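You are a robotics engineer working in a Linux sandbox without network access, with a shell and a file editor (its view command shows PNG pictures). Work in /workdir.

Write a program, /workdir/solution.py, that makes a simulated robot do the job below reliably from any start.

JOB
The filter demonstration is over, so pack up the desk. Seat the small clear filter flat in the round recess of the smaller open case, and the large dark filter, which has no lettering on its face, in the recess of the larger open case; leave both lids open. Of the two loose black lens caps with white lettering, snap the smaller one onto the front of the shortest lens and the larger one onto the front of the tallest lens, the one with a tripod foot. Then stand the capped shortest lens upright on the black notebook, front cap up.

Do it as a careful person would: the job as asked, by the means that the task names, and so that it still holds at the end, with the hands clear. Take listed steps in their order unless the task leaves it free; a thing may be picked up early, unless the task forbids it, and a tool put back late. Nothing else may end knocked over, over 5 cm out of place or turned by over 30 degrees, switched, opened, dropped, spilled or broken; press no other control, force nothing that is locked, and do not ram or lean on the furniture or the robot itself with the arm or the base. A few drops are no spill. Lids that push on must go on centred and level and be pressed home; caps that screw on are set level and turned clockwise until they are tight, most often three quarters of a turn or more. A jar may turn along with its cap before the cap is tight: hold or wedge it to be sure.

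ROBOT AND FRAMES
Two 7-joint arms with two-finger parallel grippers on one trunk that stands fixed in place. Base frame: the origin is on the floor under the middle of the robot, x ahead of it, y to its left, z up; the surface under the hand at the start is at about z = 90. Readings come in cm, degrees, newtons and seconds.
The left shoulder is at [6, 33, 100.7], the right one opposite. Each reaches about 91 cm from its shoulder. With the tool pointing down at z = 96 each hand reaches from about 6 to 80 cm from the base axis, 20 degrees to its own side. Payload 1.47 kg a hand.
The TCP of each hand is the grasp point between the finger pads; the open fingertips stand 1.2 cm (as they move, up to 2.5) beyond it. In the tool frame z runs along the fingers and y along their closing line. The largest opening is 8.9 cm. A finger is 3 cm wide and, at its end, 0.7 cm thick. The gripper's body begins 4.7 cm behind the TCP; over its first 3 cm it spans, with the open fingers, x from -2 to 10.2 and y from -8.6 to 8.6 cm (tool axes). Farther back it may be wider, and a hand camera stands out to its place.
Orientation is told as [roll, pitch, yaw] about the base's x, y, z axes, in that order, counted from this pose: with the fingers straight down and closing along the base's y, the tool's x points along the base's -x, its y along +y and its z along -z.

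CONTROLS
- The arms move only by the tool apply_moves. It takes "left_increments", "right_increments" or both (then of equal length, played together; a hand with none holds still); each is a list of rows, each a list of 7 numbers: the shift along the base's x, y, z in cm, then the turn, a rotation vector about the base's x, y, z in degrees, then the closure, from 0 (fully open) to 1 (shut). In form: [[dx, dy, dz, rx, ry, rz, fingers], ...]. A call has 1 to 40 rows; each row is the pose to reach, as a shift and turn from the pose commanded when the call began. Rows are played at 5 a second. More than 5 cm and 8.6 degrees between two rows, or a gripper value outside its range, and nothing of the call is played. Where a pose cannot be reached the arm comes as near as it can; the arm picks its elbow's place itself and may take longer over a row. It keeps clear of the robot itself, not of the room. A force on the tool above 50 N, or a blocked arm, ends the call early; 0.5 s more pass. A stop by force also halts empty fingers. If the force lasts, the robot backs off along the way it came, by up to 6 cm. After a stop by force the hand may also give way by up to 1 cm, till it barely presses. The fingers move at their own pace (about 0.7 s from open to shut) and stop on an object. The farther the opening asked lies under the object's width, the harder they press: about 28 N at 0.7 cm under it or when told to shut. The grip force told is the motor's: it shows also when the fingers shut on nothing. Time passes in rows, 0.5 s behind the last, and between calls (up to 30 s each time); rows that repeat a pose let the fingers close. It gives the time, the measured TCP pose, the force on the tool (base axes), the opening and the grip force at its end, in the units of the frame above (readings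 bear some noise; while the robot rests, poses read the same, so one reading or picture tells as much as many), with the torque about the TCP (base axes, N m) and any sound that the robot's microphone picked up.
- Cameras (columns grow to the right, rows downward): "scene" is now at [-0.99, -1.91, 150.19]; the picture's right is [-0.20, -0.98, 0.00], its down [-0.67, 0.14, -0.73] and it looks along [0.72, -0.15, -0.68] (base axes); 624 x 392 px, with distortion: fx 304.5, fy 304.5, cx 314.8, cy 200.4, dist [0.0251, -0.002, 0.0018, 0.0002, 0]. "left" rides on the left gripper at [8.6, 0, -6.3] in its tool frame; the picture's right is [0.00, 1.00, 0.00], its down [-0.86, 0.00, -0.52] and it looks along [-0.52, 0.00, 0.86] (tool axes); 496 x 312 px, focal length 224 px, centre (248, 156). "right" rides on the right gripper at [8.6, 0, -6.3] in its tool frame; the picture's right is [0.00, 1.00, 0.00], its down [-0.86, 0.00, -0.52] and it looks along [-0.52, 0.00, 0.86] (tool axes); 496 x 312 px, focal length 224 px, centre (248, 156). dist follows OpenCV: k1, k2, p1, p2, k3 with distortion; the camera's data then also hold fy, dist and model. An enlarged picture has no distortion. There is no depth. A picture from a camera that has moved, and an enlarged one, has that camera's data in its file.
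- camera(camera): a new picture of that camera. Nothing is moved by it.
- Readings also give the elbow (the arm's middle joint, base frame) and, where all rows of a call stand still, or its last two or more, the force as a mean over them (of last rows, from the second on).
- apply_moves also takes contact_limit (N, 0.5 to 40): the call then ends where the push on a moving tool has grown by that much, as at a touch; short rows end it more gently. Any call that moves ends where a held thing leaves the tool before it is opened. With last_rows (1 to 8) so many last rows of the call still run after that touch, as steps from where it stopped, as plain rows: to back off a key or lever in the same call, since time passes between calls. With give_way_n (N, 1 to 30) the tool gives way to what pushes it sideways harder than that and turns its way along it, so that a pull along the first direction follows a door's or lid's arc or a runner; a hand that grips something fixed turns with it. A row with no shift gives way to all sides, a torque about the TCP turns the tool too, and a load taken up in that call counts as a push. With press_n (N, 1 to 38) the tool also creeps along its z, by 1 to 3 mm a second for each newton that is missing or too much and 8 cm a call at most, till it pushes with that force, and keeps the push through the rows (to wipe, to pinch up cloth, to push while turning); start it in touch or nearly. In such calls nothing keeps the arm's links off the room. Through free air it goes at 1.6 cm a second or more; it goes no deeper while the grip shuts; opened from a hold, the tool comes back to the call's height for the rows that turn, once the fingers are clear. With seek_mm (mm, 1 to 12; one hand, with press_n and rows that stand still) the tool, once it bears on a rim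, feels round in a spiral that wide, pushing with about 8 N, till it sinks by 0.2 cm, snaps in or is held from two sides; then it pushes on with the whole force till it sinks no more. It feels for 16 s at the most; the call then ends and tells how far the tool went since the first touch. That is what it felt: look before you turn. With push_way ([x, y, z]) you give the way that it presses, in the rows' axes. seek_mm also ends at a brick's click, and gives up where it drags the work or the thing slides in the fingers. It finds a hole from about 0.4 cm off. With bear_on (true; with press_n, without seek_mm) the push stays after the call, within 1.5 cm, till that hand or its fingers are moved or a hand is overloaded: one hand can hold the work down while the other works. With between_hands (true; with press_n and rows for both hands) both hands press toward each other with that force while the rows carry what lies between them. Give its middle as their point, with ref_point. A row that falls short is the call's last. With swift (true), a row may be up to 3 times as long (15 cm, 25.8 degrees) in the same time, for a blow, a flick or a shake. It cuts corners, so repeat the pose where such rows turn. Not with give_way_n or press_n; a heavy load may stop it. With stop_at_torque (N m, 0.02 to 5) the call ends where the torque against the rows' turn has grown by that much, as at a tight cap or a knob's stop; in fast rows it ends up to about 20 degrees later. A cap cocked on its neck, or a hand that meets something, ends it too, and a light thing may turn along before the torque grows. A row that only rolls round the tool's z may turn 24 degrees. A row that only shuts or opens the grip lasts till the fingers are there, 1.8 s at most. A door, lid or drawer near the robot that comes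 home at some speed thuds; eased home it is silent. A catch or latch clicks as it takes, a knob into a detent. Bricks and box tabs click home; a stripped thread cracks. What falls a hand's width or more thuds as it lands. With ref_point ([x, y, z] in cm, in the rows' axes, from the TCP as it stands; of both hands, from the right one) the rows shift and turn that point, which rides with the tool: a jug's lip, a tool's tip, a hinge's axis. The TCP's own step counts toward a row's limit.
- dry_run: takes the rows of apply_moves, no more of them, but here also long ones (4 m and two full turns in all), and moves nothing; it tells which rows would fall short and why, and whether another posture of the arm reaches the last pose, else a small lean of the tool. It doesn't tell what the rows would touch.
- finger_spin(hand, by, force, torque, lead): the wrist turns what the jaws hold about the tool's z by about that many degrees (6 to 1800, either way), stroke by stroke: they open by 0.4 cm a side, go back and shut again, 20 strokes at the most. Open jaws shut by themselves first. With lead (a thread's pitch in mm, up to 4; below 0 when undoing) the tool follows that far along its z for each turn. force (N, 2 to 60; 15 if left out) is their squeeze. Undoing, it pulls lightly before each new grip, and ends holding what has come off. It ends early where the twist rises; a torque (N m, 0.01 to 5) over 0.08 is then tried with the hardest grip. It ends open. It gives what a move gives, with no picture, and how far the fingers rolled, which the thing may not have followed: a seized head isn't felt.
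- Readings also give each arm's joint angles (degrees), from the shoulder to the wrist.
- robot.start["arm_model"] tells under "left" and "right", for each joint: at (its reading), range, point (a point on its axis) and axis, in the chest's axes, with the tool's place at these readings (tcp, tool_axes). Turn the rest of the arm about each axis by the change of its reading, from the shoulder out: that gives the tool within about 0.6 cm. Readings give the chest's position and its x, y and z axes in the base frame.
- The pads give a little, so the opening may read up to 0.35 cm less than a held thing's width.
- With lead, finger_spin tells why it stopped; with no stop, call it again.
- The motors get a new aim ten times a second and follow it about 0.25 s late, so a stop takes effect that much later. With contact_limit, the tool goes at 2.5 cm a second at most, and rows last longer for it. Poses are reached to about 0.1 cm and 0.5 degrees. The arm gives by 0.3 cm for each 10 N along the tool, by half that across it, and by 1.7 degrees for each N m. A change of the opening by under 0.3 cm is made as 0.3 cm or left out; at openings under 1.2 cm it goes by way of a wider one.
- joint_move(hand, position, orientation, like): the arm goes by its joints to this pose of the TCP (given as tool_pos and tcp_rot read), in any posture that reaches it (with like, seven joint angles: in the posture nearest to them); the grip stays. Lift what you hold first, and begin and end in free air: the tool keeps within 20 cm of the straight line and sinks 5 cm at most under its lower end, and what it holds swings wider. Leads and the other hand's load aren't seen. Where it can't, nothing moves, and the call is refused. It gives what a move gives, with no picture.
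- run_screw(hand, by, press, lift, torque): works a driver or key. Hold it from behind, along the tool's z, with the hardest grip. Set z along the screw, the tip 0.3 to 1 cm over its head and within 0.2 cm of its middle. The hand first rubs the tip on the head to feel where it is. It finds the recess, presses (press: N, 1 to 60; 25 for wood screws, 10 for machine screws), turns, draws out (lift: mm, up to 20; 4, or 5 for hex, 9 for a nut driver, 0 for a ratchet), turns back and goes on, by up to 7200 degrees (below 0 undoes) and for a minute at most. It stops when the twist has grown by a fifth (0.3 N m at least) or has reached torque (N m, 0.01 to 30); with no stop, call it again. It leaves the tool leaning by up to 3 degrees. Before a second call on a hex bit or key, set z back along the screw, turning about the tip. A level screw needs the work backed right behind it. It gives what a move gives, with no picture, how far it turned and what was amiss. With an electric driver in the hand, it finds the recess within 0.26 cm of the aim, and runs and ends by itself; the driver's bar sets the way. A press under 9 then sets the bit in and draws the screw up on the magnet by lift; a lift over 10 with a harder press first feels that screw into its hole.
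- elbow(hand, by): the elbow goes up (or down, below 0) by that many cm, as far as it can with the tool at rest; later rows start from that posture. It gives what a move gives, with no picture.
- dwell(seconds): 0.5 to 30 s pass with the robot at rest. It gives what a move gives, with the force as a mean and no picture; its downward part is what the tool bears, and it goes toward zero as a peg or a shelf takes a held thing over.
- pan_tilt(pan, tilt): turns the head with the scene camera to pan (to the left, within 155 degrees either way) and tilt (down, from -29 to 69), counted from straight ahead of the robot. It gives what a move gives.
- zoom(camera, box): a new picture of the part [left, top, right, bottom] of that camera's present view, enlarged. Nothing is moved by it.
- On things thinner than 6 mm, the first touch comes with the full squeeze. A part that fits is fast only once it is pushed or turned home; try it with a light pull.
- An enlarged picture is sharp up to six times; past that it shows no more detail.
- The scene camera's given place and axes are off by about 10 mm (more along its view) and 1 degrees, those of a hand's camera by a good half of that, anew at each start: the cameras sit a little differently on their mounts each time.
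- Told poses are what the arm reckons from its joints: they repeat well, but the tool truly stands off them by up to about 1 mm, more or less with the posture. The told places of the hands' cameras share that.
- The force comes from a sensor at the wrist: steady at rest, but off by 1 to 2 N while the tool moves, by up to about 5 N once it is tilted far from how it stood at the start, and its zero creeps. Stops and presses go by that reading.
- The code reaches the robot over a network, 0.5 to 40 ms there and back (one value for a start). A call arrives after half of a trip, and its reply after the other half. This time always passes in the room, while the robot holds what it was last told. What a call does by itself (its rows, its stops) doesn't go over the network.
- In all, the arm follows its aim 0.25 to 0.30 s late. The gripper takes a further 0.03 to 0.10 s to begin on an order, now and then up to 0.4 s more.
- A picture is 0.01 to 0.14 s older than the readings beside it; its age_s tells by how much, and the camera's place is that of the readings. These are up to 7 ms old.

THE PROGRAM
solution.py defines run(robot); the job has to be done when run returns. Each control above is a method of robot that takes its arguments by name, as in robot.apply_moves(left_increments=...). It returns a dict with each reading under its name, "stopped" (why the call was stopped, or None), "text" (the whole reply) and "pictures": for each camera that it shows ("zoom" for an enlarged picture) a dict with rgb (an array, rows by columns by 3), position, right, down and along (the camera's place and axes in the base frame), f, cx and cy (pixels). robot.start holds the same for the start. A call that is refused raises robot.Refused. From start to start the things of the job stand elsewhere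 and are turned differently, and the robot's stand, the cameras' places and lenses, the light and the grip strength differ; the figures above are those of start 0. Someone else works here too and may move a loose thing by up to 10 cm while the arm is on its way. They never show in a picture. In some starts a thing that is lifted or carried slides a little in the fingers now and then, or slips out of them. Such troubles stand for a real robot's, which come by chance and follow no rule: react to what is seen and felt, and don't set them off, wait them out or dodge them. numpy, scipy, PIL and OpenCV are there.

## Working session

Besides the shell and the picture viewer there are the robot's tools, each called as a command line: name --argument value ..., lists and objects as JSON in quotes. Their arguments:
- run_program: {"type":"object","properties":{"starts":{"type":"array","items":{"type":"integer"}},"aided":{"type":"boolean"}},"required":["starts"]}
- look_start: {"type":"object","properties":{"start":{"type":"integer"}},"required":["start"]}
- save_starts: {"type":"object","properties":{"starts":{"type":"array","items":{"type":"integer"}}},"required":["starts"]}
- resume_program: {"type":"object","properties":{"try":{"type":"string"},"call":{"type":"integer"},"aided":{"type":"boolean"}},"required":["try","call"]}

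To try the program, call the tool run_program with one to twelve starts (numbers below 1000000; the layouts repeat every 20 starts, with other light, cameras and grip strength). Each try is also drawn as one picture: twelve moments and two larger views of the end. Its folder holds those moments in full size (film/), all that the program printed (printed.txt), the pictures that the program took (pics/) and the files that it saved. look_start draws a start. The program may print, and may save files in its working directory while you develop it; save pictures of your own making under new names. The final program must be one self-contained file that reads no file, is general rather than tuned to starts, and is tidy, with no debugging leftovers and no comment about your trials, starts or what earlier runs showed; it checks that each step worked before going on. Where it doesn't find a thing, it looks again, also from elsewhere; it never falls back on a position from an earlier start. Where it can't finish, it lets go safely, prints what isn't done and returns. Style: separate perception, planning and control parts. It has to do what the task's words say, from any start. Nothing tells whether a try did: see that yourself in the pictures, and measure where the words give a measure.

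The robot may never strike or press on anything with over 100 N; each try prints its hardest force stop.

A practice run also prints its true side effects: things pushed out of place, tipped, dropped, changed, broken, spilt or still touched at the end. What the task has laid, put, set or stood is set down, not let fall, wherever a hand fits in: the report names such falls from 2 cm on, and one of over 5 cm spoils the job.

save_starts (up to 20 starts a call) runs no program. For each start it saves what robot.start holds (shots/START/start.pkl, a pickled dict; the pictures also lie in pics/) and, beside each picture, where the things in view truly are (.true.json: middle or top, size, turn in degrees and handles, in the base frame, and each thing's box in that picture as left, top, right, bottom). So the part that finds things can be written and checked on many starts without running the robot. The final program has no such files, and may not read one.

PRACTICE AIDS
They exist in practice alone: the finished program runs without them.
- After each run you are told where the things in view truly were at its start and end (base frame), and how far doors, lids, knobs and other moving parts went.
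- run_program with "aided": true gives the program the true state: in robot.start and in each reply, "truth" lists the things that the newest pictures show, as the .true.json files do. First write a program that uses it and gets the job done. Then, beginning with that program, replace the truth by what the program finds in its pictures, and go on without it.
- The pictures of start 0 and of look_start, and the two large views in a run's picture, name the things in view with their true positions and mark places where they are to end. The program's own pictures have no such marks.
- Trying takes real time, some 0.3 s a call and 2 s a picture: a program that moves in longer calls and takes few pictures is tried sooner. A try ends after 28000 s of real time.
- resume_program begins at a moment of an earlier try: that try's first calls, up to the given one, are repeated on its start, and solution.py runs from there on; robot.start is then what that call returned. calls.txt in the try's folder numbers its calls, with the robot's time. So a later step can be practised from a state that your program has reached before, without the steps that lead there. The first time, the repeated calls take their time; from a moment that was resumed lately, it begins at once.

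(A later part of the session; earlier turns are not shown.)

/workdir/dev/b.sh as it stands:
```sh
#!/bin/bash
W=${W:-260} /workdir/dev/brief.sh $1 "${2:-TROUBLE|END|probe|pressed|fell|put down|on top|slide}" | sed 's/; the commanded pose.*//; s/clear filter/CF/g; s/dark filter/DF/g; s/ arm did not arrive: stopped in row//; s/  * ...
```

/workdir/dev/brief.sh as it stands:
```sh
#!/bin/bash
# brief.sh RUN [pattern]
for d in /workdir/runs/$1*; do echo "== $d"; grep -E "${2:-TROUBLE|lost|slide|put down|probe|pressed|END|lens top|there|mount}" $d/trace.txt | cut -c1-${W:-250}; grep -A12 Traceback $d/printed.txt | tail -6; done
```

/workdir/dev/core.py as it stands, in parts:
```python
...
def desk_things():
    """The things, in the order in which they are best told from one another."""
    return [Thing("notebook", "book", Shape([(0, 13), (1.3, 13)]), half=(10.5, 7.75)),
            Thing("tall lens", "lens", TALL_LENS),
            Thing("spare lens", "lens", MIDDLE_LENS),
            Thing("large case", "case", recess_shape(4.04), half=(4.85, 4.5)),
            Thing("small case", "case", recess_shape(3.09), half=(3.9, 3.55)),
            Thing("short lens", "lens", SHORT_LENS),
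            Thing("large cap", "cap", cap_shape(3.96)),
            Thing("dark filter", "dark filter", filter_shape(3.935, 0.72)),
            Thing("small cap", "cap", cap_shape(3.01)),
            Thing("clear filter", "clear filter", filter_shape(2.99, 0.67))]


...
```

run_program --starts '[1100,1102,1103,1104,1108,1111,1115,1117,1119,1116]' --aided true

```text
start 1100: the program ran to its end; ended at 1122 s after 742 calls; force stops 0; side effects: none; picture: runs/064_start1100/film.png
truly, at the start (base frame, cm): 58mm UV filter middle [42.4, -4.5, 90.3], turned -67.0 degrees; 58mm UV filter case top [59.4, 1.5, 90.3], turned 147.0 degrees; 77mm polarizing filter middle [34.0, -13.0, 90.2], turned -90.0 degrees; 77mm polarizing filter case top [49.0, -13.0, 90.3], turned 90.0 degrees; standard prime lens middle [43.0, -26.0, 93.6], turned -90.0 degrees; telephoto zoom lens middle [47.0, 15.0, 101.5], turned -90.0 degrees; standard prime rear cap middle [43.0, -26.0, 90.7], turned -90.0 degrees; notebook middle [47.0, -43.0, 90.6], turned -90.0 degrees; telephoto lens focus ring middle [47.0, 15.0, 107.3], turned to 0.0 degrees (shut 0.0, open 110.0); telephoto lens zoom ring middle [47.0, 15.0, 102.5], turned to 0.0 degrees (shut 0.0, open 80.0); tripod collar middle [47.0, 13.6, 97.2], turned to 0.0 degrees (shut 0.0, open 90.0); telephoto zoom front cap middle [33.0, 15.0, 90.4], turned -90.0 degrees; standard lens focus ring middle [43.0, -26.0, 94.9], turned to 0.0 degrees (shut 0.0, open 110.0); telephoto zoom rear cap middle [47.0, 15.0, 90.7], turned -90.0 degrees; standard prime front cap middle [32.0, -29.0, 90.4], turned -90.0 degrees; 77mm polarizer ring middle [34.0, -13.0, 90.6], turned to -0.0 degrees (shut 0.0, open 360.0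)
truly, at the end (base frame, cm): 58mm UV filter middle [59.3, 1.6, 90.7], turned -41.0 degrees; 58mm UV filter case top [59.3, 1.5, 90.3], turned 147.0 degrees; 77mm polarizing filter middle [49.1, -12.8, 90.5], turned -90.0 degrees; 77mm polarizing filter case top [49.1, -12.9, 90.3], turned 89.0 degrees; standard prime lens middle [47.0, -42.8, 94.9], turned -92.0 degrees; telephoto zoom lens middle [47.1, 15.0, 101.5], turned -90.0 degrees; standard prime rear cap middle [47.0, -42.8, 92.0], turned -92.0 degrees; notebook middle [47.0, -43.0, 90.6], turned -90.0 degrees
truly, parts that move: telephoto lens focus ring turns from 0 (shut) to 110 (open) degrees: 0 at the start, 0 to 0 on the way, 0 at the end; telephoto lens zoom ring turns from 0 (shut) to 80 (open) degrees: 0 at the start, 0 to 0 on the way, 0 at the end; tripod collar turns from 0 (shut) to 90 (open) degrees: 0 at the start, 0 to 0 on the way, 0 at the end; standard lens focus ring turns from 0 (shut) to 110 (open) degrees: 0 at the start, 0 to 0.7 on the way, 0.7 at the end; 77mm polarizer ring turns from 0 (shut) to 360 (open) degrees: -0 at the start, -1 to -0 on the way, -1 at the end; 77mm polarizing filter case lid turns from 0 (shut) to 175 (open) degrees: 175 at the start, 174.7 to 175 on the way, 175 at the end; 58mm UV filter case lid turns from 0 (shut) to 175 (open) degrees: 175 at the start, 175 to 175 on the way, 175 at the end; 58mm neutral density filter case lid turns from 0 (shut) to 175 (open) degrees: -0 at the start, -0 to -0 on the way, -0 at the end
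cpu 18 pics 116

start 1102: the program ran to its end; ended at 795 s after 513 calls; force stops 0; side effects: none; picture: runs/064_start1102/film.png
truly, at the start (base frame, cm): 58mm UV filter middle [42.3, 10.9, 90.3], turned -146.0 degrees; 58mm UV filter case top [66.3, 20.4, 90.3], turned -94.0 degrees; 77mm polarizing filter middle [39.0, 2.0, 90.2], turned -90.0 degrees; 77mm polarizing filter case top [54.0, 2.0, 90.3], turned 90.0 degrees; standard prime lens middle [48.0, -11.0, 93.6], turned -90.0 degrees; telephoto zoom lens middle [52.0, 30.0, 101.5], turned -90.0 degrees; standard prime rear cap middle [48.0, -11.0, 90.7], turned -90.0 degrees; notebook middle [51.1, -26.7, 90.6], turned -87.0 degrees; standard lens focus ring middle [48.0, -11.0, 94.9], turned to 0.0 degrees (shut 0.0, open 110.0); standard prime front cap middle [37.0, -14.0, 90.4], turned -90.0 degrees; 77mm polarizer ring middle [39.0, 2.0, 90.6], turned to -0.0 degrees (shut 0.0, open 360.0); telephoto lens focus ring middle [52.0, 30.0, 107.3], turned to 0.0 degrees (shut 0.0, open 110.0); telephoto lens zoom ring middle [52.0, 30.0, 102.5], turned to 0.0 degrees (shut 0.0, open 80.0); 77mm polarizing filter case middle [54.0, 2.0, 90.4], turned 90.0 degrees; tripod collar middle [52.0, 28.6, 97.2], turned to 0.0 degrees (shut 0.0, open 90.0); telephoto zoom front cap middle [38.0, 30.0, 90.4], turned -90.0 degrees
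truly, at the end (base frame, cm): 58mm UV filter middle [66.4, 20.5, 90.7], turned -143.0 degrees; 58mm UV filter case top [66.3, 20.5, 90.3], turned -94.0 degrees; 77mm polarizing filter middle [54.0, 2.2, 90.5], turned -61.0 degrees; 77mm polarizing filter case top [54.1, 2.1, 90.3], turned 89.0 degrees; standard prime lens middle [51.3, -26.9, 94.9], turned -90.0 degrees; telephoto zoom lens middle [52.0, 29.9, 101.5], turned -90.0 degrees; standard prime rear cap middle [51.3, -26.9, 92.0], turned -90.0 degrees; notebook middle [51.1, -26.7, 90.6], turned -87.0 degrees
truly, parts that move: standard lens focus ring turns from 0 (shut) to 110 (open) degrees: 0 at the start, 0 to 0 on the way, 0 at the end; 77mm polarizer ring turns from 0 (shut) to 360 (open) degrees: -0 at the start, -0.3 to -0 on the way, -0.3 at the end; telephoto lens focus ring turns from 0 (shut) to 110 (open) degrees: 0 at the start, 0 to 0 on the way, 0 at the end; telephoto lens zoom ring turns from 0 (shut) to 80 (open) degrees: 0 at the start, 0 to 0 on the way, 0 at the end; tripod collar turns from 0 (shut) to 90 (open) degrees: 0 at the start, 0 to 0 on the way, 0 at the end; 58mm UV filter case lid turns from 0 (shut) to 175 (open) degrees: 175 at the start, 175 to 175 on the way, 175 at the end; 77mm polarizing filter case lid turns from 0 (shut) to 175 (open) degrees: 175 at the start, 175 to 175 on the way, 175 at the end; 58mm polarizing filter case lid turns from 0 (shut) to 175 (open) degrees: -0 at the start, -0 to -0 on the way, -0 at the end
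cpu 13 pics 75

start 1103: the program ran to its end; ended at 1074 s after 676 calls; force stops 0; side effects: none; picture: runs/064_start1103/film.png
truly, at the start (base frame, cm): 58mm UV filter middle [37.3, 16.5, 90.3], turned -123.0 degrees; 58mm UV filter case top [59.4, 16.4, 90.3], turned -141.0 degrees; 77mm polarizing filter middle [44.0, 7.0, 90.2], turned -90.0 degrees; 77mm polarizing filter case top [59.0, 7.3, 90.9], turned 90.0 degrees; standard prime lens middle [53.0, -6.0, 93.6], turned -90.0 degrees; telephoto zoom lens middle [57.0, 35.0, 101.5], turned -90.0 degrees; standard prime rear cap middle [53.0, -6.0, 90.7], turned -90.0 degrees; notebook middle [57.0, -23.0, 90.6], turned -90.0 degrees; standard prime front cap middle [42.0, -9.0, 90.4], turned -90.0 degrees; standard lens focus ring middle [53.0, -6.0, 94.9], turned to 0.0 degrees (shut 0.0, open 110.0); 77mm polarizer ring middle [44.0, 7.0, 90.6], turned to -0.0 degrees (shut 0.0, open 360.0); telephoto lens focus ring middle [57.0, 35.0, 107.3], turned to 0.0 degrees (shut 0.0, open 110.0)
truly, at the end (base frame, cm): 58mm UV filter middle [59.4, 16.5, 90.7], turned -126.0 degrees; 58mm UV filter case top [59.4, 16.4, 90.3], turned -141.0 degrees; 77mm polarizing filter middle [58.3, 5.6, 90.5], turned -45.0 degrees; 77mm polarizing filter case top [58.4, 5.5, 90.3], turned 90.0 degrees; standard prime lens middle [57.2, -22.7, 94.9], turned -89.0 degrees; telephoto zoom lens middle [57.0, 35.0, 101.5], turned -90.0 degrees; standard prime rear cap middle [57.2, -22.7, 92.0], turned -89.0 degrees; notebook middle [57.0, -23.0, 90.6], turned -90.0 degrees
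truly, parts that move: standard lens focus ring turns from 0 (shut) to 110 (open) degrees: 0 at the start, 0 to 0 on the way, 0 at the end; 77mm polarizer ring turns from 0 (shut) to 360 (open) degrees: -0 at the start, -0.5 to -0 on the way, -0.5 at the end; telephoto lens focus ring turns from 0 (shut) to 110 (open) degrees: 0 at the start, 0 to 0 on the way, 0 at the end; telephoto lens zoom ring turns from 0 (shut) to 80 (open) degrees: 0 at the start, 0 to 0 on the way, 0 at the end; tripod collar turns from 0 (shut) to 90 (open) degrees: 0 at the start, 0 to 0 on the way, 0 at the end; 58mm UV filter case lid turns from 0 (shut) to 175 (open) degrees: 175 at the start, 175 to 175 on the way, 175 at the end; 77mm polarizing filter case lid turns from 0 (shut) to 175 (open) degrees: 175 at the start, 175 to 175 on the way, 175 at the end; 58mm polarizing filter case lid turns from 0 (shut) to 175 (open) degrees: -0 at the start, -0 to -0 on the way, -0 at the end
cpu 26 pics 114

start 1104: the program ran to its end; ended at 800 s after 512 calls; force stops 0; side effects: none; picture: runs/064_start1104/film.png
truly, at the start (base frame, cm): 58mm UV filter middle [42.2, 4.5, 90.3], turned 61.0 degrees; 58mm UV filter case top [65.7, 1.0, 90.3], turned 129.0 degrees; 77mm polarizing filter middle [34.0, -8.0, 90.2], turned -90.0 degrees; 77mm polarizing filter case top [49.0, -8.0, 90.3], turned 90.0 degrees; standard prime lens middle [43.0, -21.0, 93.6], turned -90.0 degrees; telephoto zoom lens middle [47.0, 20.0, 101.5], turned -90.0 degrees; standard prime rear cap middle [43.0, -21.0, 90.7], turned -90.0 degrees; notebook middle [46.2, -38.9, 90.6], turned -5.0 degrees; telephoto lens focus ring middle [47.0, 20.0, 107.3], turned to 0.0 degrees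 (shut 0.0, open 110.0); telephoto lens zoom ring middle [47.0, 20.0, 102.5], turned to 0.0 degrees (shut 0.0, open 80.0); tripod collar middle [47.0, 18.6, 97.2], turned to 0.0 degrees (shut 0.0, open 90.0); telephoto zoom front cap middle [33.0, 20.0, 90.4], turned -90.0 degrees; 77mm polarizer ring middle [34.0, -8.0, 90.6], turned to -0.0 degrees (shut 0.0, open 360.0); telephoto zoom rear cap middle [47.0, 20.0, 90.7], turned -90.0 degrees; standard lens focus ring middle [43.0, -21.0, 94.9], turned to 0.0 degrees (shut 0.0, open 110.0); 77mm polarizing filter case middle [49.0, -8.0, 90.4], turned 90.0 degrees
truly, at the end (base frame, cm): 58mm UV filter middle [65.7, 1.3, 90.7], turned 119.0 degrees; 58mm UV filter case top [65.7, 1.2, 90.3], turned 128.0 degrees; 77mm polarizing filter middle [49.0, -8.0, 90.5], turned -103.0 degrees; 77mm polarizing filter case top [49.1, -8.0, 90.3], turned 90.0 degrees; standard prime lens middle [46.7, -38.7, 94.9], turned -86.0 degrees; telephoto zoom lens middle [47.1, 20.0, 101.5], turned -90.0 degrees; standard prime rear cap middle [46.7, -38.7, 92.0], turned -86.0 degrees; notebook middle [46.2, -38.9, 90.6], turned -5.0 degrees
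truly, parts that move: telephoto lens focus ring turns from 0 (shut) to 110 (open) degrees: 0 at the start, 0 to 0 on the way, 0 at the end; telephoto lens zoom ring turns from 0 (shut) to 80 (open) degrees: 0 at the start, 0 to 0 on the way, 0 at the end; tripod collar turns from 0 (shut) to 90 (open) degrees: 0 at the start, 0 to 0 on the way, 0 at the end; 77mm polarizer ring turns from 0 (shut) to 360 (open) degrees: -0 at the start, -0.5 to -0 on the way, -0.5 at the end; standard lens focus ring turns from 0 (shut) to 110 (open) degrees: 0 at the start, 0 to 0 on the way, 0 at the end; wide lens focus ring turns from 0 (shut) to 110 (open) degrees: 0 at the start, 0 to 0 on the way, 0 at the end; 77mm polarizing filter case lid turns from 0 (shut) to 175 (open) degrees: 175 at the start, 175 to 175 on the way, 175 at the end; 58mm UV filter case lid turns from 0 (shut) to 175 (open) degrees: 175 at the start, 175 to 175 on the way, 175 at the end
cpu 12 pics 73

start 1108: the program ran to its end; ended at 866 s after 575 calls; force stops 0; side effects: none; picture: runs/064_start1108/film.png
truly, at the start (base frame, cm): 58mm UV filter middle [38.0, 14.7, 90.3], turned 99.0 degrees; 58mm UV filter case top [67.1, 19.5, 90.3], turned 164.0 degrees; 77mm polarizing filter middle [34.0, -3.0, 90.2], turned -90.0 degrees; 77mm polarizing filter case top [49.0, -3.0, 90.3], turned 90.0 degrees; standard prime lens middle [43.0, -16.0, 93.6], turned -90.0 degrees; telephoto zoom lens middle [47.0, 25.0, 101.5], turned -90.0 degrees; standard prime rear cap middle [43.0, -16.0, 90.7], turned -90.0 degrees; notebook middle [47.0, -33.0, 90.6], turned -90.0 degrees; telephoto lens focus ring middle [47.0, 25.0, 107.3], turned to 0.0 degrees (shut 0.0, open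 110.0); telephoto lens zoom ring middle [47.0, 25.0, 102.5], turned to 0.0 degrees (shut 0.0, open 80.0); tripod collar middle [47.0, 23.6, 97.2], turned to 0.0 degrees (shut 0.0, open 90.0); telephoto zoom front cap middle [33.0, 25.0, 90.4], turned -90.0 degrees; standard lens focus ring middle [43.0, -16.0, 94.9], turned to 0.0 degrees (shut 0.0, open 110.0); telephoto zoom rear cap middle [47.0, 25.0, 90.7], turned -90.0 degrees; standard prime front cap middle [32.0, -19.0, 90.4], turned -90.0 degrees; 77mm polarizer ring middle [34.0, -3.0, 90.6], turned to -0.0 degrees (shut 0.0, open 360.0)
truly, at the end (base frame, cm): 58mm UV filter middle [67.1, 19.6, 90.7], turned 146.0 degrees; 58mm UV filter case top [67.1, 19.5, 90.3], turned 164.0 degrees; 77mm polarizing filter middle [48.9, -2.8, 90.5], turned -59.0 degrees; 77mm polarizing filter case top [49.0, -2.9, 90.3], turned 90.0 degrees; standard prime lens middle [46.9, -33.3, 94.9], turned -95.0 degrees; telephoto zoom lens middle [47.0, 24.9, 101.5], turned -90.0 degrees; standard prime rear cap middle [46.9, -33.3, 92.0], turned -95.0 degrees; notebook middle [47.0, -33.0, 90.6], turned -90.0 degrees
truly, parts that move: telephoto lens focus ring turns from 0 (shut) to 110 (open) degrees: 0 at the start, 0 to 0 on the way, 0 at the end; telephoto lens zoom ring turns from 0 (shut) to 80 (open) degrees: 0 at the start, 0 to 0 on the way, 0 at the end; tripod collar turns from 0 (shut) to 90 (open) degrees: 0 at the start, 0 to 0 on the way, 0 at the end; standard lens focus ring turns from 0 (shut) to 110 (open) degrees: 0 at the start, 0 to 0.1 on the way, 0.1 at the end; 77mm polarizer ring turns from 0 (shut) to 360 (open) degrees: -0 at the start, -0.7 to -0 on the way, -0.7 at the end; 77mm polarizing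 filter case lid turns from 0 (shut) to 175 (open) degrees: 175 at the start, 175 to 175 on the way, 175 at the end; 58mm neutral density filter case lid turns from 0 (shut) to 175 (open) degrees: -0 at the start, -0 to -0 on the way, -0 at the end; wide lens focus ring turns from 0 (shut) to 110 (open) degrees: 0 at the start, 0 to 0 on the way, 0 at the end
cpu 14 pics 86

start 1111: the program ran to its end; ended at 850 s after 553 calls; force stops 0; side effects: none; picture: runs/064_start1111/film.png
truly, at the start (base frame, cm): 58mm UV filter middle [42.2, -8.2, 90.3], turned -135.0 degrees; 58mm UV filter case top [40.3, 7.6, 90.3], turned 36.0 degrees; 77mm polarizing filter middle [44.0, -8.0, 90.9], turned -90.0 degrees; 77mm polarizing filter case top [59.0, -8.0, 90.3], turned 90.0 degrees; standard prime lens middle [53.0, -21.0, 93.6], turned -90.0 degrees; telephoto zoom lens middle [57.0, 20.0, 101.5], turned -90.0 degrees; standard prime rear cap middle [53.0, -21.0, 90.7], turned -90.0 degrees; notebook middle [57.0, -38.0, 90.6], turned -90.0 degrees; telephoto lens focus ring middle [57.0, 20.0, 107.3], turned to 0.0 degrees (shut 0.0, open 110.0); telephoto lens zoom ring middle [57.0, 20.0, 102.5], turned to 0.0 degrees (shut 0.0, open 80.0); tripod collar middle [57.0, 18.6, 97.2], turned to 0.0 degrees (shut 0.0, open 90.0); 58mm UV filter case middle [40.3, 7.6, 90.4], turned 36.0 degrees; standard lens focus ring middle [53.0, -21.0, 94.9], turned to 0.0 degrees (shut 0.0, open 110.0); standard prime front cap middle [42.0, -24.0, 90.4], turned -90.0 degrees; telephoto zoom front cap middle [43.0, 20.0, 90.4], turned -90.0 degrees; 77mm polarizer ring middle [44.0, -8.0, 91.3], turned to -0.0 degrees (shut 0.0, open 360.0)
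truly, at the end (base frame, cm): 58mm UV filter middle [40.3, 7.6, 90.7], turned -86.0 degrees; 58mm UV filter case top [40.4, 7.6, 90.3], turned 36.0 degrees; 77mm polarizing filter middle [59.0, -8.0, 90.5], turned -99.0 degrees; 77mm polarizing filter case top [59.0, -8.0, 90.3], turned 90.0 degrees; standard prime lens middle [57.3, -38.1, 94.9], turned -90.0 degrees; telephoto zoom lens middle [57.0, 20.0, 101.5], turned -90.0 degrees; standard prime rear cap middle [57.3, -38.1, 92.0], turned -90.0 degrees; notebook middle [57.0, -38.0, 90.6], turned -90.0 degrees
truly, parts that move: telephoto lens focus ring turns from 0 (shut) to 110 (open) degrees: 0 at the start, 0 to 0 on the way, 0 at the end; telephoto lens zoom ring turns from 0 (shut) to 80 (open) degrees: 0 at the start, 0 to 0 on the way, 0 at the end; tripod collar turns from 0 (shut) to 90 (open) degrees: 0 at the start, 0 to 0 on the way, 0 at the end; standard lens focus ring turns from 0 (shut) to 110 (open) degrees: 0 at the start, 0 to 0 on the way, 0 at the end; 77mm polarizer ring turns from 0 (shut) to 360 (open) degrees: -0 at the start, -0.1 to -0 on the way, -0.1 at the end; 58mm UV filter case lid turns from 0 (shut) to 175 (open) degrees: 175 at the start, 175 to 175 on the way, 175 at the end; 77mm polarizing filter case lid turns from 0 (shut) to 175 (open) degrees: 175 at the start, 175 to 175 on the way, 175 at the end; 58mm neutral density filter case lid turns from 0 (shut) to 175 (open) degrees: -0 at the start, -0 to -0 on the way, -0 at the end
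cpu 15 pics 83

start 1115: the program ran to its end; ended at 1074 s after 698 calls; force stops 0; side effects: none; picture: runs/064_start1115/film.png
truly, at the start (base frame, cm): 58mm UV filter middle [35.6, 24.3, 90.3], turned 82.0 degrees; 58mm UV filter case top [36.3, 14.8, 90.7], turned -10.0 degrees; 77mm polarizing filter middle [33.9, 6.9, 90.9], turned -90.0 degrees; 77mm polarizing filter case top [49.0, 7.0, 90.3], turned 90.0 degrees; standard prime lens middle [43.0, -6.0, 93.6], turned -90.0 degrees; telephoto zoom lens middle [47.0, 35.0, 101.5], turned -90.0 degrees; standard prime rear cap middle [43.0, -6.0, 90.7], turned -90.0 degrees; notebook middle [45.2, -24.5, 90.6], turned 84.0 degrees; standard lens focus ring middle [43.0, -6.0, 94.9], turned to 0.0 degrees (shut 0.0, open 110.0); standard prime front cap middle [32.0, -9.0, 90.4], turned -90.0 degrees; 77mm polarizer ring middle [34.0, 6.9, 91.3], turned to -0.0 degrees (shut 0.0, open 360.0); 58mm UV filter case lid middle [34.9, 7.0, 90.2], turned to 175.0 degrees (shut 0.0, open 175.0); telephoto lens focus ring middle [47.0, 35.0, 107.3], turned to 0.0 degrees (shut 0.0, open 110.0); 58mm UV filter case middle [36.3, 14.8, 90.7], turned -10.0 degrees; 77mm polarizing filter case middle [49.0, 7.0, 90.4], turned 90.0 degrees; telephoto lens zoom ring middle [47.0, 35.0, 102.5], turned to 0.0 degrees (shut 0.0, open 80.0)
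truly, at the end (base frame, cm): 58mm UV filter middle [36.8, 13.5, 90.7], turned 38.0 degrees; 58mm UV filter case top [36.8, 13.5, 90.3], turned -12.0 degrees; 77mm polarizing filter middle [49.0, 7.0, 90.5], turned -3.0 degrees; 77mm polarizing filter case top [49.0, 6.9, 90.3], turned 90.0 degrees; standard prime lens middle [45.3, -24.2, 94.9], turned -94.0 degrees; telephoto zoom lens middle [47.1, 34.9, 101.5], turned -90.0 degrees; standard prime rear cap middle [45.3, -24.2, 92.0], turned -94.0 degrees; notebook middle [45.2, -24.5, 90.6], turned 84.0 degrees
truly, parts that move: standard lens focus ring turns from 0 (shut) to 110 (open) degrees: 0 at the start, 0 to 0 on the way, 0 at the end; 77mm polarizer ring turns from 0 (shut) to 360 (open) degrees: -0 at the start, -0 to 19.9 on the way, 12.2 at the end; 58mm UV filter case lid turns from 0 (shut) to 175 (open) degrees: 175 at the start, 175 to 175 on the way, 175 at the end; telephoto lens focus ring turns from 0 (shut) to 110 (open) degrees: 0 at the start, 0 to 0 on the way, 0 at the end; telephoto lens zoom ring turns from 0 (shut) to 80 (open) degrees: 0 at the start, 0 to 0 on the way, 0 at the end; tripod collar turns from 0 (shut) to 90 (open) degrees: 0 at the start, 0 to 0 on the way, 0 at the end; 77mm polarizing filter case lid turns from 0 (shut) to 175 (open) degrees: 175 at the start, 175 to 175 on the way, 175 at the end; wide lens focus ring turns from 0 (shut) to 110 (open) degrees: 0 at the start, 0 to 0 on the way, 0 at the end
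cpu 16 pics 98

start 1117: the program ran to its end; ended at 1095 s after 729 calls; force stops 0; side effects: none; picture: runs/064_start1117/film.png
truly, at the start (base frame, cm): 58mm UV filter middle [45.8, -3.6, 90.3], turned 108.0 degrees; 58mm UV filter case top [60.2, 2.2, 90.3], turned -146.0 degrees; 77mm polarizing filter middle [39.0, -8.0, 90.2], turned -90.0 degrees; 77mm polarizing filter case top [54.0, -8.0, 90.3], turned 90.0 degrees; standard prime lens middle [48.0, -21.0, 93.6], turned -90.0 degrees; telephoto zoom lens middle [52.0, 20.0, 101.5], turned -90.0 degrees; standard prime rear cap middle [48.0, -21.0, 90.7], turned -90.0 degrees; notebook middle [52.0, -38.0, 90.6], turned -90.0 degrees; telephoto lens focus ring middle [52.0, 20.0, 107.3], turned to 0.0 degrees (shut 0.0, open 110.0); standard lens focus ring middle [48.0, -21.0, 94.9], turned to 0.0 degrees (shut 0.0, open 110.0); standard prime front cap middle [37.0, -24.0, 90.4], turned -90.0 degrees; telephoto lens zoom ring middle [52.0, 20.0, 102.5], turned to 0.0 degrees (shut 0.0, open 80.0); 77mm polarizer ring middle [39.0, -8.0, 90.6], turned to -0.0 degrees (shut 0.0, open 360.0); tripod collar middle [52.0, 18.6, 97.2], turned to 0.0 degrees (shut 0.0, open 90.0); telephoto zoom front cap middle [38.0, 20.0, 90.4], turned -90.0 degrees; 77mm polarizing filter case middle [54.0, -8.0, 90.4], turned 90.0 degrees
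truly, at the end (base frame, cm): 58mm UV filter middle [60.1, 2.3, 90.7], turned 83.0 degrees; 58mm UV filter case top [60.1, 2.2, 90.3], turned -146.0 degrees; 77mm polarizing filter middle [54.0, -7.9, 90.5], turned -92.0 degrees; 77mm polarizing filter case top [54.0, -8.0, 90.3], turned 90.0 degrees; standard prime lens middle [52.2, -38.1, 94.9], turned -99.0 degrees; telephoto zoom lens middle [52.1, 20.0, 101.5], turned -90.0 degrees; standard prime rear cap middle [52.2, -38.1, 92.0], turned -99.0 degrees; notebook middle [52.0, -38.0, 90.6], turned -90.0 degrees
truly, parts that move: telephoto lens focus ring turns from 0 (shut) to 110 (open) degrees: 0 at the start, 0 to 0 on the way, 0 at the end; standard lens focus ring turns from 0 (shut) to 110 (open) degrees: 0 at the start, 0 to 3.2 on the way, 3.2 at the end; telephoto lens zoom ring turns from 0 (shut) to 80 (open) degrees: 0 at the start, 0 to 0 on the way, 0 at the end; 77mm polarizer ring turns from 0 (shut) to 360 (open) degrees: -0 at the start, -0.2 to -0 on the way, -0.2 at the end; tripod collar turns from 0 (shut) to 90 (open) degrees: 0 at the start, 0 to 0 on the way, 0 at the end; 77mm polarizing filter case lid turns from 0 (shut) to 175 (open) degrees: 175 at the start, 175 to 175 on the way, 175 at the end; 58mm UV filter case lid turns from 0 (shut) to 175 (open) degrees: 175 at the start, 175 to 175 on the way, 175 at the end; 58mm neutral density filter case lid turns from 0 (shut) to 175 (open) degrees: -0 at the start, -0 to -0 on the way, -0 at the end
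cpu 19 pics 96

start 1119: the program ran to its end; ended at 908 s after 594 calls; force stops 0; side effects: none; picture: runs/064_start1119/film.png
truly, at the start (base frame, cm): 58mm UV filter middle [33.3, -1.3, 90.3], turned 156.0 degrees; 58mm UV filter case top [62.1, 4.4, 90.7], turned -55.0 degrees; 77mm polarizing filter middle [34.0, -8.0, 90.5], turned -90.0 degrees; 77mm polarizing filter case top [48.7, -8.4, 90.7], turned 92.0 degrees; standard prime lens middle [43.0, -21.0, 93.6], turned -90.0 degrees; telephoto zoom lens middle [47.0, 20.0, 101.5], turned -90.0 degrees; standard prime rear cap middle [43.0, -21.0, 90.7], turned -90.0 degrees; notebook middle [47.0, -38.0, 90.6], turned -90.0 degrees; telephoto lens focus ring middle [47.0, 20.0, 107.3], turned to 0.0 degrees (shut 0.0, open 110.0); telephoto lens zoom ring middle [47.0, 20.0, 102.5], turned to 0.0 degrees (shut 0.0, open 80.0); standard lens focus ring middle [43.0, -21.0, 94.9], turned to 0.0 degrees (shut 0.0, open 110.0); tripod collar middle [47.0, 18.6, 97.2], turned to 0.0 degrees (shut 0.0, open 90.0); 77mm polarizer ring middle [34.0, -8.0, 90.9], turned to 0.0 degrees (shut 0.0, open 360.0); standard prime front cap middle [32.0, -24.0, 90.4], turned -90.0 degrees; 77mm polarizing filter case middle [48.7, -8.4, 90.7], turned 92.0 degrees; telephoto zoom front cap middle [33.0, 20.0, 90.4], turned -90.0 degrees
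truly, at the end (base frame, cm): 58mm UV filter middle [63.8, 8.2, 90.7], turned 121.0 degrees; 58mm UV filter case top [63.8, 8.3, 90.3], turned -54.0 degrees; 77mm polarizing filter middle [48.6, -8.2, 90.5], turned -83.0 degrees; 77mm polarizing filter case top [48.6, -8.3, 90.3], turned 91.0 degrees; standard prime lens middle [47.2, -38.0, 94.9], turned -95.0 degrees; telephoto zoom lens middle [47.0, 20.0, 101.5], turned -90.0 degrees; standard prime rear cap middle [47.2, -38.0, 92.0], turned -95.0 degrees; notebook middle [47.0, -38.0, 90.6], turned -90.0 degrees
truly, parts that move: telephoto lens focus ring turns from 0 (shut) to 110 (open) degrees: 0 at the start, 0 to 0 on the way, 0 at the end; telephoto lens zoom ring turns from 0 (shut) to 80 (open) degrees: 0 at the start, 0 to 0 on the way, 0 at the end; standard lens focus ring turns from 0 (shut) to 110 (open) degrees: 0 at the start, 0 to 0 on the way, 0 at the end; tripod collar turns from 0 (shut) to 90 (open) degrees: 0 at the start, 0 to 0 on the way, 0 at the end; 77mm polarizer ring turns from 0 (shut) to 360 (open) degrees: 0 at the start, 0 to 2.7 on the way, 2.7 at the end; 77mm polarizing filter case lid turns from 0 (shut) to 175 (open) degrees: 175 at the start, 175 to 175 on the way, 175 at the end; 58mm UV filter case lid turns from 0 (shut) to 175 (open) degrees: 175 at the start, 175 to 175 on the way, 175 at the end; wide lens focus ring turns from 0 (shut) to 110 (open) degrees: 0 at the start, 0 to 0 on the way, 0 at the end
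cpu 18 pics 89

start 1116: the program ran to its end; ended at 1112 s after 686 calls; force stops 0; side effects: none; picture: runs/064_start1116/film.png
truly, at the start (base frame, cm): 58mm UV filter middle [36.8, -8.5, 90.3], turned 44.0 degrees; 58mm UV filter case top [62.5, 2.9, 90.7], turned -16.0 degrees; 77mm polarizing filter middle [39.2, -8.0, 90.9], turned -89.0 degrees; 77mm polarizing filter case top [54.0, -8.1, 90.9], turned 90.0 degrees; standard prime lens middle [48.0, -21.0, 93.6], turned -90.0 degrees; telephoto zoom lens middle [52.0, 20.0, 101.5], turned -90.0 degrees; standard prime rear cap middle [48.0, -21.0, 90.7], turned -90.0 degrees; notebook middle [52.0, -38.0, 90.6], turned -90.0 degrees; telephoto lens focus ring middle [52.0, 20.0, 107.3], turned to 0.0 degrees (shut 0.0, open 110.0); telephoto lens zoom ring middle [52.0, 20.0, 102.5], turned to 0.0 degrees (shut 0.0, open 80.0); tripod collar middle [52.0, 18.6, 97.2], turned to 0.0 degrees (shut 0.0, open 90.0); 77mm polarizer ring middle [39.2, -8.0, 91.3], turned to 0.0 degrees (shut 0.0, open 360.0); standard lens focus ring middle [48.0, -21.0, 94.9], turned to 0.0 degrees (shut 0.0, open 110.0); telephoto zoom front cap middle [38.0, 20.0, 90.4], turned -90.0 degrees; standard prime front cap middle [37.0, -24.0, 90.4], turned -90.0 degrees; telephoto zoom rear cap middle [52.0, 20.0, 90.7], turned -90.0 degrees
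truly, at the end (base frame, cm): 58mm UV filter middle [63.9, 6.9, 90.7], turned 40.0 degrees; 58mm UV filter case top [64.0, 6.8, 90.3], turned -14.0 degrees; 77mm polarizing filter middle [54.0, -12.1, 90.5], turned -83.0 degrees; 77mm polarizing filter case top [54.1, -12.2, 90.3], turned 89.0 degrees; standard prime lens middle [52.3, -38.0, 94.9], turned -92.0 degrees; telephoto zoom lens middle [52.0, 20.0, 101.5], turned -90.0 degrees; standard prime rear cap middle [52.3, -38.0, 92.0], turned -92.0 degrees; notebook middle [52.0, -38.0, 90.6], turned -90.0 degrees
truly, parts that move: telephoto lens focus ring turns from 0 (shut) to 110 (open) degrees: 0 at the start, 0 to 0 on the way, 0 at the end; telephoto lens zoom ring turns from 0 (shut) to 80 (open) degrees: 0 at the start, 0 to 0 on the way, 0 at the end; tripod collar turns from 0 (shut) to 90 (open) degrees: 0 at the start, 0 to 0 on the way, 0 at the end; 77mm polarizer ring turns from 0 (shut) to 360 (open) degrees: 0 at the start, -0.5 to 0 on the way, -0.5 at the end; standard lens focus ring turns from 0 (shut) to 110 (open) degrees: 0 at the start, 0 to 0 on the way, 0 at the end; 58mm UV filter case lid turns from 0 (shut) to 175 (open) degrees: 175 at the start, 174.5 to 175 on the way, 175 at the end; 77mm polarizing filter case lid turns from 0 (shut) to 175 (open) degrees: 175 at the start, 175 to 175 on the way, 175 at the end; 58mm neutral density filter case lid turns from 0 (shut) to 175 (open) degrees: -0 at the start, -0 to -0 on the way, -0 at the end
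cpu 26 pics 111
```

```bash
cd /workdir; W=250 dev/b.sh 064 'TROUBLE|END|fell|on top' | sed 's/END.*CF: /END /; s/small cap/SC/g; s/large cap/LC/g; s/short lens/SL/g; s/ t0\/0//g; s/\[-*0\.1* -*0\.1* /[/g'; grep -h probe runs/064*/trace.txt | awk '{print $NF}' | sort -n | tr '\n' ' '
```

```text
== 064_start1100
287s #42 TROUBLE the right hand lost what it held
288s #42 fell CF [42.3 -4.7 t0 z90.0 y-74.0] [42.4 -4.5 90. ] [42.4 -4.6 95.9]
306s #45 on top CF [42.3 -4.7 t0 z90.0 y-74.0] large case None
584s #70 TROUBLE the DF did not lie flat in its recess
584s #70 fell DF [49.1 -12.9 t0 z90.3 y-93.0] [ 49. -13. 90.] [ 49. -13. 95.7]
602s #73 on top DF [49.1 -12.9 t0 z90.3 y-93.0] large case [ 49.19443161 -12.96755181 90.28404812]
1047s #109 TROUBLE the SL does not meet the notebook where it should
END [0.3] z[90.3, 91.0] | DF: [0.1] z[90.3, 90.8] | SC: [2.9] z[97.4, 98.2] | LC: [ 0. 0. 10.8] z[112.0, 112.7] | SL: [0. 0.2 4.3] z[92.1, 97.6]
== 064_start1102
END [0.3] z[90.3, 91.0] | DF: [0.1] z[90.3, 90.8] | SC: [2.9] z[97.4, 98.2] | LC: [ 0. 0. 10.8] z[112.0, 112.7] | SL: [ 0.2 -0.2 4.3] z[92.1, 97.6]
== 064_start1103
86s #9 TROUBLE the left hand finds no clear way
392s #56 TROUBLE the CF has been moved
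478s #69 TROUBLE the fingers missed the CF
END [0.3] z[90.3, 91.0] | DF: [0.1] z[90.3, 90.8] | SC: [2.9] z[97.4, 98.2] | LC: [ 0. 0. 10.8] z[112.0, 112.7] | SL: [0.2 0.3 4.3] z[92.1, 97.6]
== 064_start1104
END [0.3] z[90.3, 91.0] | DF: [0.1] z[90.3, 90.8] | SC: [2.9] z[97.4, 98.2] | LC: [ 0. 0. 10.8] z[112.0, 112.7] | SL: [0.5 0.2 4.3] z[92.1, 97.6]
== 064_start1108
288s #41 TROUBLE the fingers missed the CF
END [0.3] z[90.3, 91.0] | DF: [0.1] z[90.3, 90.8] | SC: [2.9] z[97.4, 98.2] | LC: [ 0. 0. 10.8] z[112.0, 112.7] | SL: [-0.1 -0.3 4.3] z[92.1, 97.6]
== 064_start1111
231s #32 TROUBLE the right hand lost what it held
232s #32 fell DF [56.3 4.0 t0 z90.0 y-98.0] [56.2 3.9 90. ] [56.2 3.9 95.4]
250s #35 on top DF [56.3 4.0 t0 z90.0 y-98.0] large case None
END [0.3] z[90.3, 91.0] | DF: [0.1] z[90.3, 90.8] | SC: [2.9] z[97.4, 98.2] | LC: [ 0. -0.1 10.8] z[112.0, 112.7] | SL: [ 0.3 -0.1 4.3] z[92.1, 97.6]
== 064_start1115
224s #30 TROUBLE the fingers missed the DF
272s #36 TROUBLE there is no place to set the DF down
272s #36 TROUBLE there is no place to set the DF down
274s #36 TROUBLE there is no place to set the DF down
306s #39 on top DF [33.9 5.6 t7 z90.0 y-100.0] small case [34.96577677 7.96499733 90.34114766]
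608s #64 TROUBLE the DF did not lie flat in its recess
END [0.3] z[90.3, 91.0] | DF: [0.1] z[90.3, 90.8] | SC: [2.9] z[97.4, 98.2] | LC: [ 0. 0. 10.8] z[112.0, 112.7] | SL: [0.1 0.3 4.3] z[92.1, 97.6]
== 064_start1116
513s #66 TROUBLE the CF has been moved
END [0.3] z[90.3, 91.0] | DF: [0.1] z[90.3, 90.8] | SC: [2.9] z[97.4, 98.2] | LC: [ 0. 0. 10.8] z[112.0, 112.7] | SL: [0.3 0. 4.3] z[92.1, 97.6]
== 064_start1117
404s #50 TROUBLE the right hand lost what it held
405s #50 fell DF [39.0 -8.1 t0 z90.0 y-91.0] [39. -8.1 90. ] [39. -8.1 95.4]
690s #73 TROUBLE the SC did not snap on
END [0.3] z[90.3, 91.0] | DF: [0.1] z[90.3, 90.8] | SC: [2.9] z[97.4, 98.2] | LC: [ 0. 0. 10.8] z[112.0, 112.7] | SL: [ 0.2 -0.1 4.3] z[92.1, 97.6]
== 064_start1119
233s #33 TROUBLE the right hand lost what it held
234s #33 fell DF [33.1 -8.1 t0 z90.0 y-81.0] [33.9 -8.2 90. ] [33.9 -8.4 95.7]
END [ 0. -0.1 0.3] z[90.3, 91.0] | DF: [0.1] z[90.3, 90.8] | SC: [2.9] z[97.4, 98.2] | LC: [ 0. 0. 10.8] z[112.0, 112.7] | SL: [0.2 0. 4.3] z[92.1, 97.6]
-0.00 0.00 0.00 0.01 0.01 0.02 0.02 0.02 0.03 0.03 0.03 0.04 0.04 0.04 0.04 0.05 0.05 0.06 0.07 0.08 0.09 0.12 
```

```bash
cd /workdir && grep -h probe runs/064_start{1100,1115}/trace.txt; awk '$2>566 && $2<586' runs/064_start1100/moves.txt | cut -c1-140 | sed 's/stopped.*/STOP/; s/c77.*//'; echo; awk '$2>1030 && $2<1049' runs/064_start1100/moves.txt | cut -c1-170; grep -E "^10[0-9][0-9]s" runs/064_start1100/trace.txt | grep -E "true-grip|notebook|measured|put down" | cut -c1-170
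```

```text
463s #62 probe clear filter 0.36 0.65 0.00
572s #70 probe dark filter 0.33 0.75 0.08
769s #87 probe dark filter 0.31 0.75 0.09
491s #56 probe clear filter 0.36 0.65 0.01
596s #64 probe dark filter 0.33 0.80 0.12
759s #75 probe dark filter 0.33 0.74 0.07
355 566.6 r 1 [49.01, -13.08, 93.72] 8.32 F [-0.2, -0.1, 0.4] pol:[48.9 -12.8 90.5]t0z[90.3 90.8] 
356 567.8 r 2 [49.01, -13.08, 93.72] 6.93 F [-0.3, -0.2, 0.5] pol:[48.9 -12.8 90.5]t0z[90.3 90.8] 
357 568.5 r 1 [49.03, -13.06, 93.5] 6.93 F [-0.8, -0.3, 0.4] pol:[48.9 -12.8 90.5]t0z[90.3 90.8] 
358 570.7 r 18 conta=2.0 [48.99, -13.02, 92.96] 6.93 F [-0.3, 0.0, 1.0] pol:[48.9 -12.8 90.5]t0z[90.3 90.8] 
359 572.0 r 4 [48.96, -13.03, 94.45] 6.93 F [0.1, -0.1, 0.8] pol:[48.9 -12.8 90.5]t0z[90.3 90.8] 
360 573.2 r 2 [48.97, -13.03, 94.46] 8.61 F [-0.1, -0.2, 0.3] pol:[48.9 -12.8 90.5]t0z[90.3 90.8] 
361 574.5 r 4 [48.97, -13.03, 94.46] 8.61 F [-0.1, 0.2, 0.5] pol:[48.9 -12.8 90.5]t0z[90.3 90.8] 
362 575.3 r 1 [49.0, -12.99, 93.53] 8.61 F [-0.6, 0.3, 0.4] pol:[48.9 -12.8 90.5]t0z[90.3 90.8] 
363 578.6 r 14 conta=2.0 [48.99, -12.98, 92.2] 8.61 F [-0.2, -0.5, 0.6] pol:[48.9 -12.8 90.5]t0z[90.3 90.8] 
364 579.4 r 1 [48.99, -12.98, 92.22] 8.61 F [0.0, -0.2, 0.4] pol:[48.9 -12.8 90.5]t0z[90.3 90.8] 
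365 580.1 r 1 [48.99, -12.98, 92.22] 8.61 F [-0.2, -0.1, 0.4] pol:[48.9 -12.8 90.5]t0z[90.3 90.8] 
366 580.8 r 1 [48.99, -12.98, 92.22] 8.61 F [-0.5, -0.1, 0.1] pol:[48.9 -12.8 90.5]t0z[90.3 90.8] 
367 582.0 r 2 [48.98, -13.04, 92.34] 7.8 F [-0.4, -0.4, 2.6] pol:[49.1 -12.9 90.6]t1z[90.3 91.0] 
368 583.1 r 3 [49.01, -13.03, 93.03] 7.8 F [-0.4, -0.1, -0.3] pol:[49.1 -12.9 91.3]t1z[90.9 91.7] 
369 584.1 r 2 [49.02, -13.07, 95.69] 7.71 F [-0.5, -0.2, 0.7] pol:[49.1 -12.9 90.6]t0z[90.3 90.8] 
370 584.5 r 2 [49.01, -13.03, 95.68] 6.93 F [-0.8, -0.2, 0.1] pol:[49.1 -12.9 90.5]t0z[90.3 90.8] 

675 1030.2 r 20 conta=2.0 [42.87, -26.12, 96.75] 8.87 F [-0.4, 0.3, 0.2] cap58:[42.9 -26.2 96.5]t0z[96.1 96.9]  
676 1031.7 r 5 conta=2.0 [42.85, -26.11, 96.27] 8.87 F [-0.9, 0.0, 1.0] cap58:[42.9 -26.2 96.5]t0z[96.1 96.9]  
677 1032.5 r 1 [42.86, -26.11, 96.29] 8.87 F [-0.9, -0.1, 1.1] cap58:[42.9 -26.2 96.5]t0z[96.1 96.9]  
678 1033.2 r 1 [42.86, -26.11, 96.29] 8.87 F [-1.0, -0.1, 0.9] cap58:[42.9 -26.2 96.5]t0z[96.1 96.9]  
679 1034.0 r 1 [42.86, -26.11, 96.29] 8.87 F [-0.8, -0.2, 0.9] cap58:[42.9 -26.2 96.5]t0z[96.1 96.9]  
680 1034.7 r 1 [42.86, -26.11, 96.29] 8.87 F [-0.7, -0.1, 1.1] cap58:[42.9 -26.2 96.5]t0z[96.1 96.9]  
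681 1035.4 r 1 [42.86, -26.11, 96.29] 8.87 F [-0.5, 0.2, 1.0] cap58:[42.9 -26.2 96.5]t0z[96.1 96.9]  
682 1036.2 r 1 [42.85, -26.11, 96.19] 8.87 F [-1.0, -0.2, 0.2] cap58:[42.9 -26.2 96.5]t0z[96.1 96.9]  
683 1037.3 r 2 [42.86, -26.15, 96.24] 7.39 F [-1.0, -0.2, 0.5] cap58:[42.9 -26.2 96.5]t0z[96.1 96.9]  
684 1038.3 r 2 [42.79, -26.17, 97.03] 7.39 F [-0.6, -0.2, -2.6] cap58:[42.8 -26.2 97.3]t0z[96.9 97.7]  
685 1039.2 r 2 [42.82, -26.12, 99.63] 7.39 F [-1.1, 0.2, -2.8] cap58:[42.9 -26.2 99.9]t0z[99.5 100.2]  
686 1041.8 r 10 [46.88, -42.84, 100.98] 7.37 F [-0.8, 0.4, -2.7] cap58:[46.9 -42.8 100.6]t1z[100.2 101.0]  
688 1042.6 r 1 [46.93, -42.84, 99.13] 7.37 F [-0.6, -0.2, -2.4] cap58:[46.9 -42.8 98.8]t1z[98.4 99.2]  
689 1045.1 r 10 conta=2.0 [46.93, -42.85, 98.21] 7.37 F [-0.6, 0.0, -2.5] cap58:[46.9 -42.8 97.8]t1z[97.4 98.3]  
690 1045.9 r 1 [46.93, -42.85, 98.23] 7.37 F [-0.7, -0.1, -2.8] cap58:[46.9 -42.8 97.9]t1z[97.5 98.3]  
691 1047.0 r 11 conta=2.0 [46.95, -42.85, 98.17] 7.37 F [-0.8, 0.1, -2.2] cap58:[46.9 -42.8 97.8]t1z[97.4 98.2] stopped in row 3 (right hand): the force on the tool chang
692 1047.9 r 2 [46.95, -42.85, 98.17] 7.37 F [-1.1, 0.1, -2.3] cap58:[46.9 -42.8 97.8]t1z[97.4 98.2]  
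1005s #104 seen notebook 0.80 [ 47.12 -42.91  89.96] -1 
1005s #104 yaw notebook [47.0 -43.0 t0 z90.0 y-90.0] -0.93
1007s #105 seen notebook 0.80 [ 46.87 -42.88  89.96] 0 
1018s #107 measured short lens [42.9 -26.2 t0 z90.8 y-90.0] (-0.29,-0.16,89.95 t4.0 s0.85 v1.00) (-0.05,0.03,89.95 t0.0 s0.84 v1.00)
1042s #109 notebook there 0.99
1042s #109    true-grip [0.04 0.01 0.6 ] tilt 1
1047s #109 TROUBLE the short lens does not meet the notebook where it should
1055s #109 put down short lens [32.7 -20.0 t0 z90.8 y-92.0] [ 32.8 -20.1  90. ] 2.59
1063s #110 seen notebook 0.80 [ 47.21 -43.06  89.96] -1 
1063s #110 yaw notebook [47.0 -43.0 t0 z90.0 y-90.0] -0.58
1065s #111 seen notebook 0.80 [ 46.88 -42.82  89.96] 0 
1076s #113 measured short lens [32.7 -20.0 t0 z90.8 y-92.0] (-0.48,-0.27,89.96 t5.8 s0.96 v1.00) (-0.11,-0.02,89.96 t0.0 s0.85 v1.00)
1097s #115 notebook there 0.97
1097s #115    true-grip [ 0.13  0.   -0.01] tilt 0
```

```bash
cd /workdir && sed -n '/missed the dark/,/on top/p' runs/064_start1115/trace.txt | grep -vE "settled|recognise|foot|yaw" | cut -c1-170 | head -40; grep -E "press|touches small cap|light pull" runs/064_start1117/trace.txt | cut -c1-200 | head -16
```

```text
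224s #30 TROUBLE the fingers missed the dark filter
226s #30 go left [((34.9), (7.6), (123.0), 207), ((31.1), (10.9), (123.0), 207), ((31.1), (10.9), (123.0), 207)]
232s #31 seen large case 0.97 [48.94  6.93 90.34] 0 
232s #31 seen small case 0.95 [36.75 13.44 90.34] 258 
232s #31 seen short lens 0.91 [43.   -6.07 90.02] 0 
232s #31 seen dark filter 1.00 [34.42  5.53 90.02] 0 
232s #31 seen small cap 1.00 [32.05 -9.18 90.02] 0 
232s #31 seen clear filter 0.85 [35.43 24.06 90.02] 0 
234s #31 go left [((30.6), (12.1), (123.0), 77), ((34.4), (8.9), (123.0), 77), ((34.4), (8.9), (100.4), 77)]
237s #32 lost dark filter [34.5 5.7 t7 z90.0 y-91.0]
237s #33 seen large case 1.00 [48.86  7.05 90.34] 0 
237s #33 seen small case 1.00 [36.84 13.78 90.34] 258 
237s #33 seen dark filter 1.00 [34.48  5.84 90.02] 0 
237s #33 seen clear filter 1.00 [35.41 23.95 90.02] 0 
237s #33 go left [((34.4), (8.9), (100.4), 77), ((35.0), (7.8), (100.4), 76), ((35.0), (7.8), (99.7), 76)]
239s #34 go left [((35.0), (7.8), (100.3), 76), ((32.6), (5.2), (100.3), 196), ((32.6), (5.2), (100.3), 196)]
244s #35 measured dark filter [34.5 5.7 t7 z90.0 y-91.0] (-0.07,-0.02,90.68 t8.3 s0.92 v1.00) (-0.09,0.20,90.03 t0.0 s0.21 v1.00)
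244s #35 go left [((32.6), (5.2), (123.0), 196), ((29.1), (8.8), (123.0), 196), ((29.1), (8.8), (123.0), 196)]
257s #35 go right [((29.8), (0.9), (123.0), 204), ((32.7), (4.9), (123.0), 204), ((32.7), (4.9), (98.4), 204)]
260s #36 confirmed dark filter [34.5 5.7 t7 z90.0 y-91.0] (-0.00,0.01,90.66 t8.3 s0.95 v1.00)
261s #36 go right [((32.7), (4.9), (98.4), 204), ((35.5), (6.3), (98.4), 204), ((35.5), (6.3), (96.0), 204)]
269s #36 gripped dark filter right 7.72 21.8
272s #36 TROUBLE there is no place to set the dark filter down
272s #36 TROUBLE there is no place to set the dark filter down
274s #36 TROUBLE there is no place to set the dark filter down
279s #36 put straight down dark filter [33.9 5.6 t7 z90.0 y-100.0]
281s #36 go right [((35.5), (6.5), (123.0), 204), ((32.5), (2.5), (123.0), 204), ((32.5), (2.5), (123.0), 204)]
294s #37 seen dark filter 0.84 [33.8   5.24 90.02] 0 MOVED
294s #37 seen tall lens 0.82 [46.69 34.68 90.02] 270 
294s #37 seen large case 0.99 [48.99  6.79 90.34] 0 
294s #37 seen small case 0.94 [36.73 13.21 90.34] 260 
294s #37 seen short lens 0.97 [43.02 -6.27 90.02] 0 
294s #37 seen large cap 1.00 [32.85 34.62 90.02] 0 
294s #37 seen small cap 1.00 [32.03 -9.34 90.02] 0 
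294s #37 seen clear filter 0.52 [35.51 24.02 90.02] 0 
297s #37 go left [((32.5), (17.7), (123.0), 87), ((36.8), (15.2), (123.0), 87), ((36.8), (15.2), (100.1), 87)]
300s #38 go left [((36.8), (15.2), (100.1), 87), ((35.0), (12.3), (100.1), 207), ((35.0), (12.3), (100.1), 207)]
306s #39 darkened 0.29 [34.88  7.95 90.7 ]
306s #39 on top dark filter [33.9 5.6 t7 z90.0 y-100.0] small case [34.96577677  7.96499733 90.34114766]
631s #73 touches small cap [[-0.02, 0.01, 0.2], [-0.24, 0.04, 0.35], [-0.15, -0.16, 0.3], [0.29, -0.06, 0.33], [0.04, 0.23, 0.33]] -> [-0.02  0.01  0.2 ]
652s #73 press 5 [ 0.01  0.02 -0.03] [ 0.2 -0.9  5.1]  None
654s #73 press 8 [ 0.05  0.07 -0.01] [-0.3 -0.6  6.1]  None
656s #73 press 11 [ 0.04  0.08 -0.04] [-0.3 -0.5 11.4]  None
657s #73 press 14 [ 0.05  0.05 -0.05] [ 0.5 -0.5 12.9]  None
659s #73 press 17 [ 0.07  0.   -0.08] [ 0.3  0.9 17.5]  None
660s #73 press 20 [ 0.05  0.   -0.09] [-0.4  0.8 20. ]  None
662s #73 press 23 [ 0.05 -0.01 -0.1 ] [-0.1  0.2 22.6]  None
664s #73 press 26 [ 0.   -0.16 -0.15] [-2.4 -2.6 26.2]  None
666s #73 press 29 [ 0.05 -0.04 -0.16] [-2.2 -4.4 29.3]  None
667s #73 press 32 [ 0.09 -0.01 -0.17] [-3.3 -3.9 32.1]  None
677s #73 pressed small cap [48.0 -20.7 t0 z96.2 y-91.0] 32  None 0.19 short lens [48.0 -20.7 t0 z90.8 y-90.0]
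688s #73 light pull 0.20 []
863s #81 touches small cap [[0.03, -0.04, 0.33], [0.23, -0.08, 0.35], [0.03, 0.26, 0.34], [-0.15, 0.08, 0.35], [-0.1, -0.22, 0.33], [0.49, -0.12, 0.34], [0.42, 0.19, 0.34], [0.12, 0.48, 0.33], [-0.24,
876s #81 press 5 [ 0.03  0.01 -0.02] [ 0.2 -0.4  4.7]  None
877s #81 press 8 [ 0.02 -0.01 -0.03] [ 0.9 -0.1  7.8]  None
```

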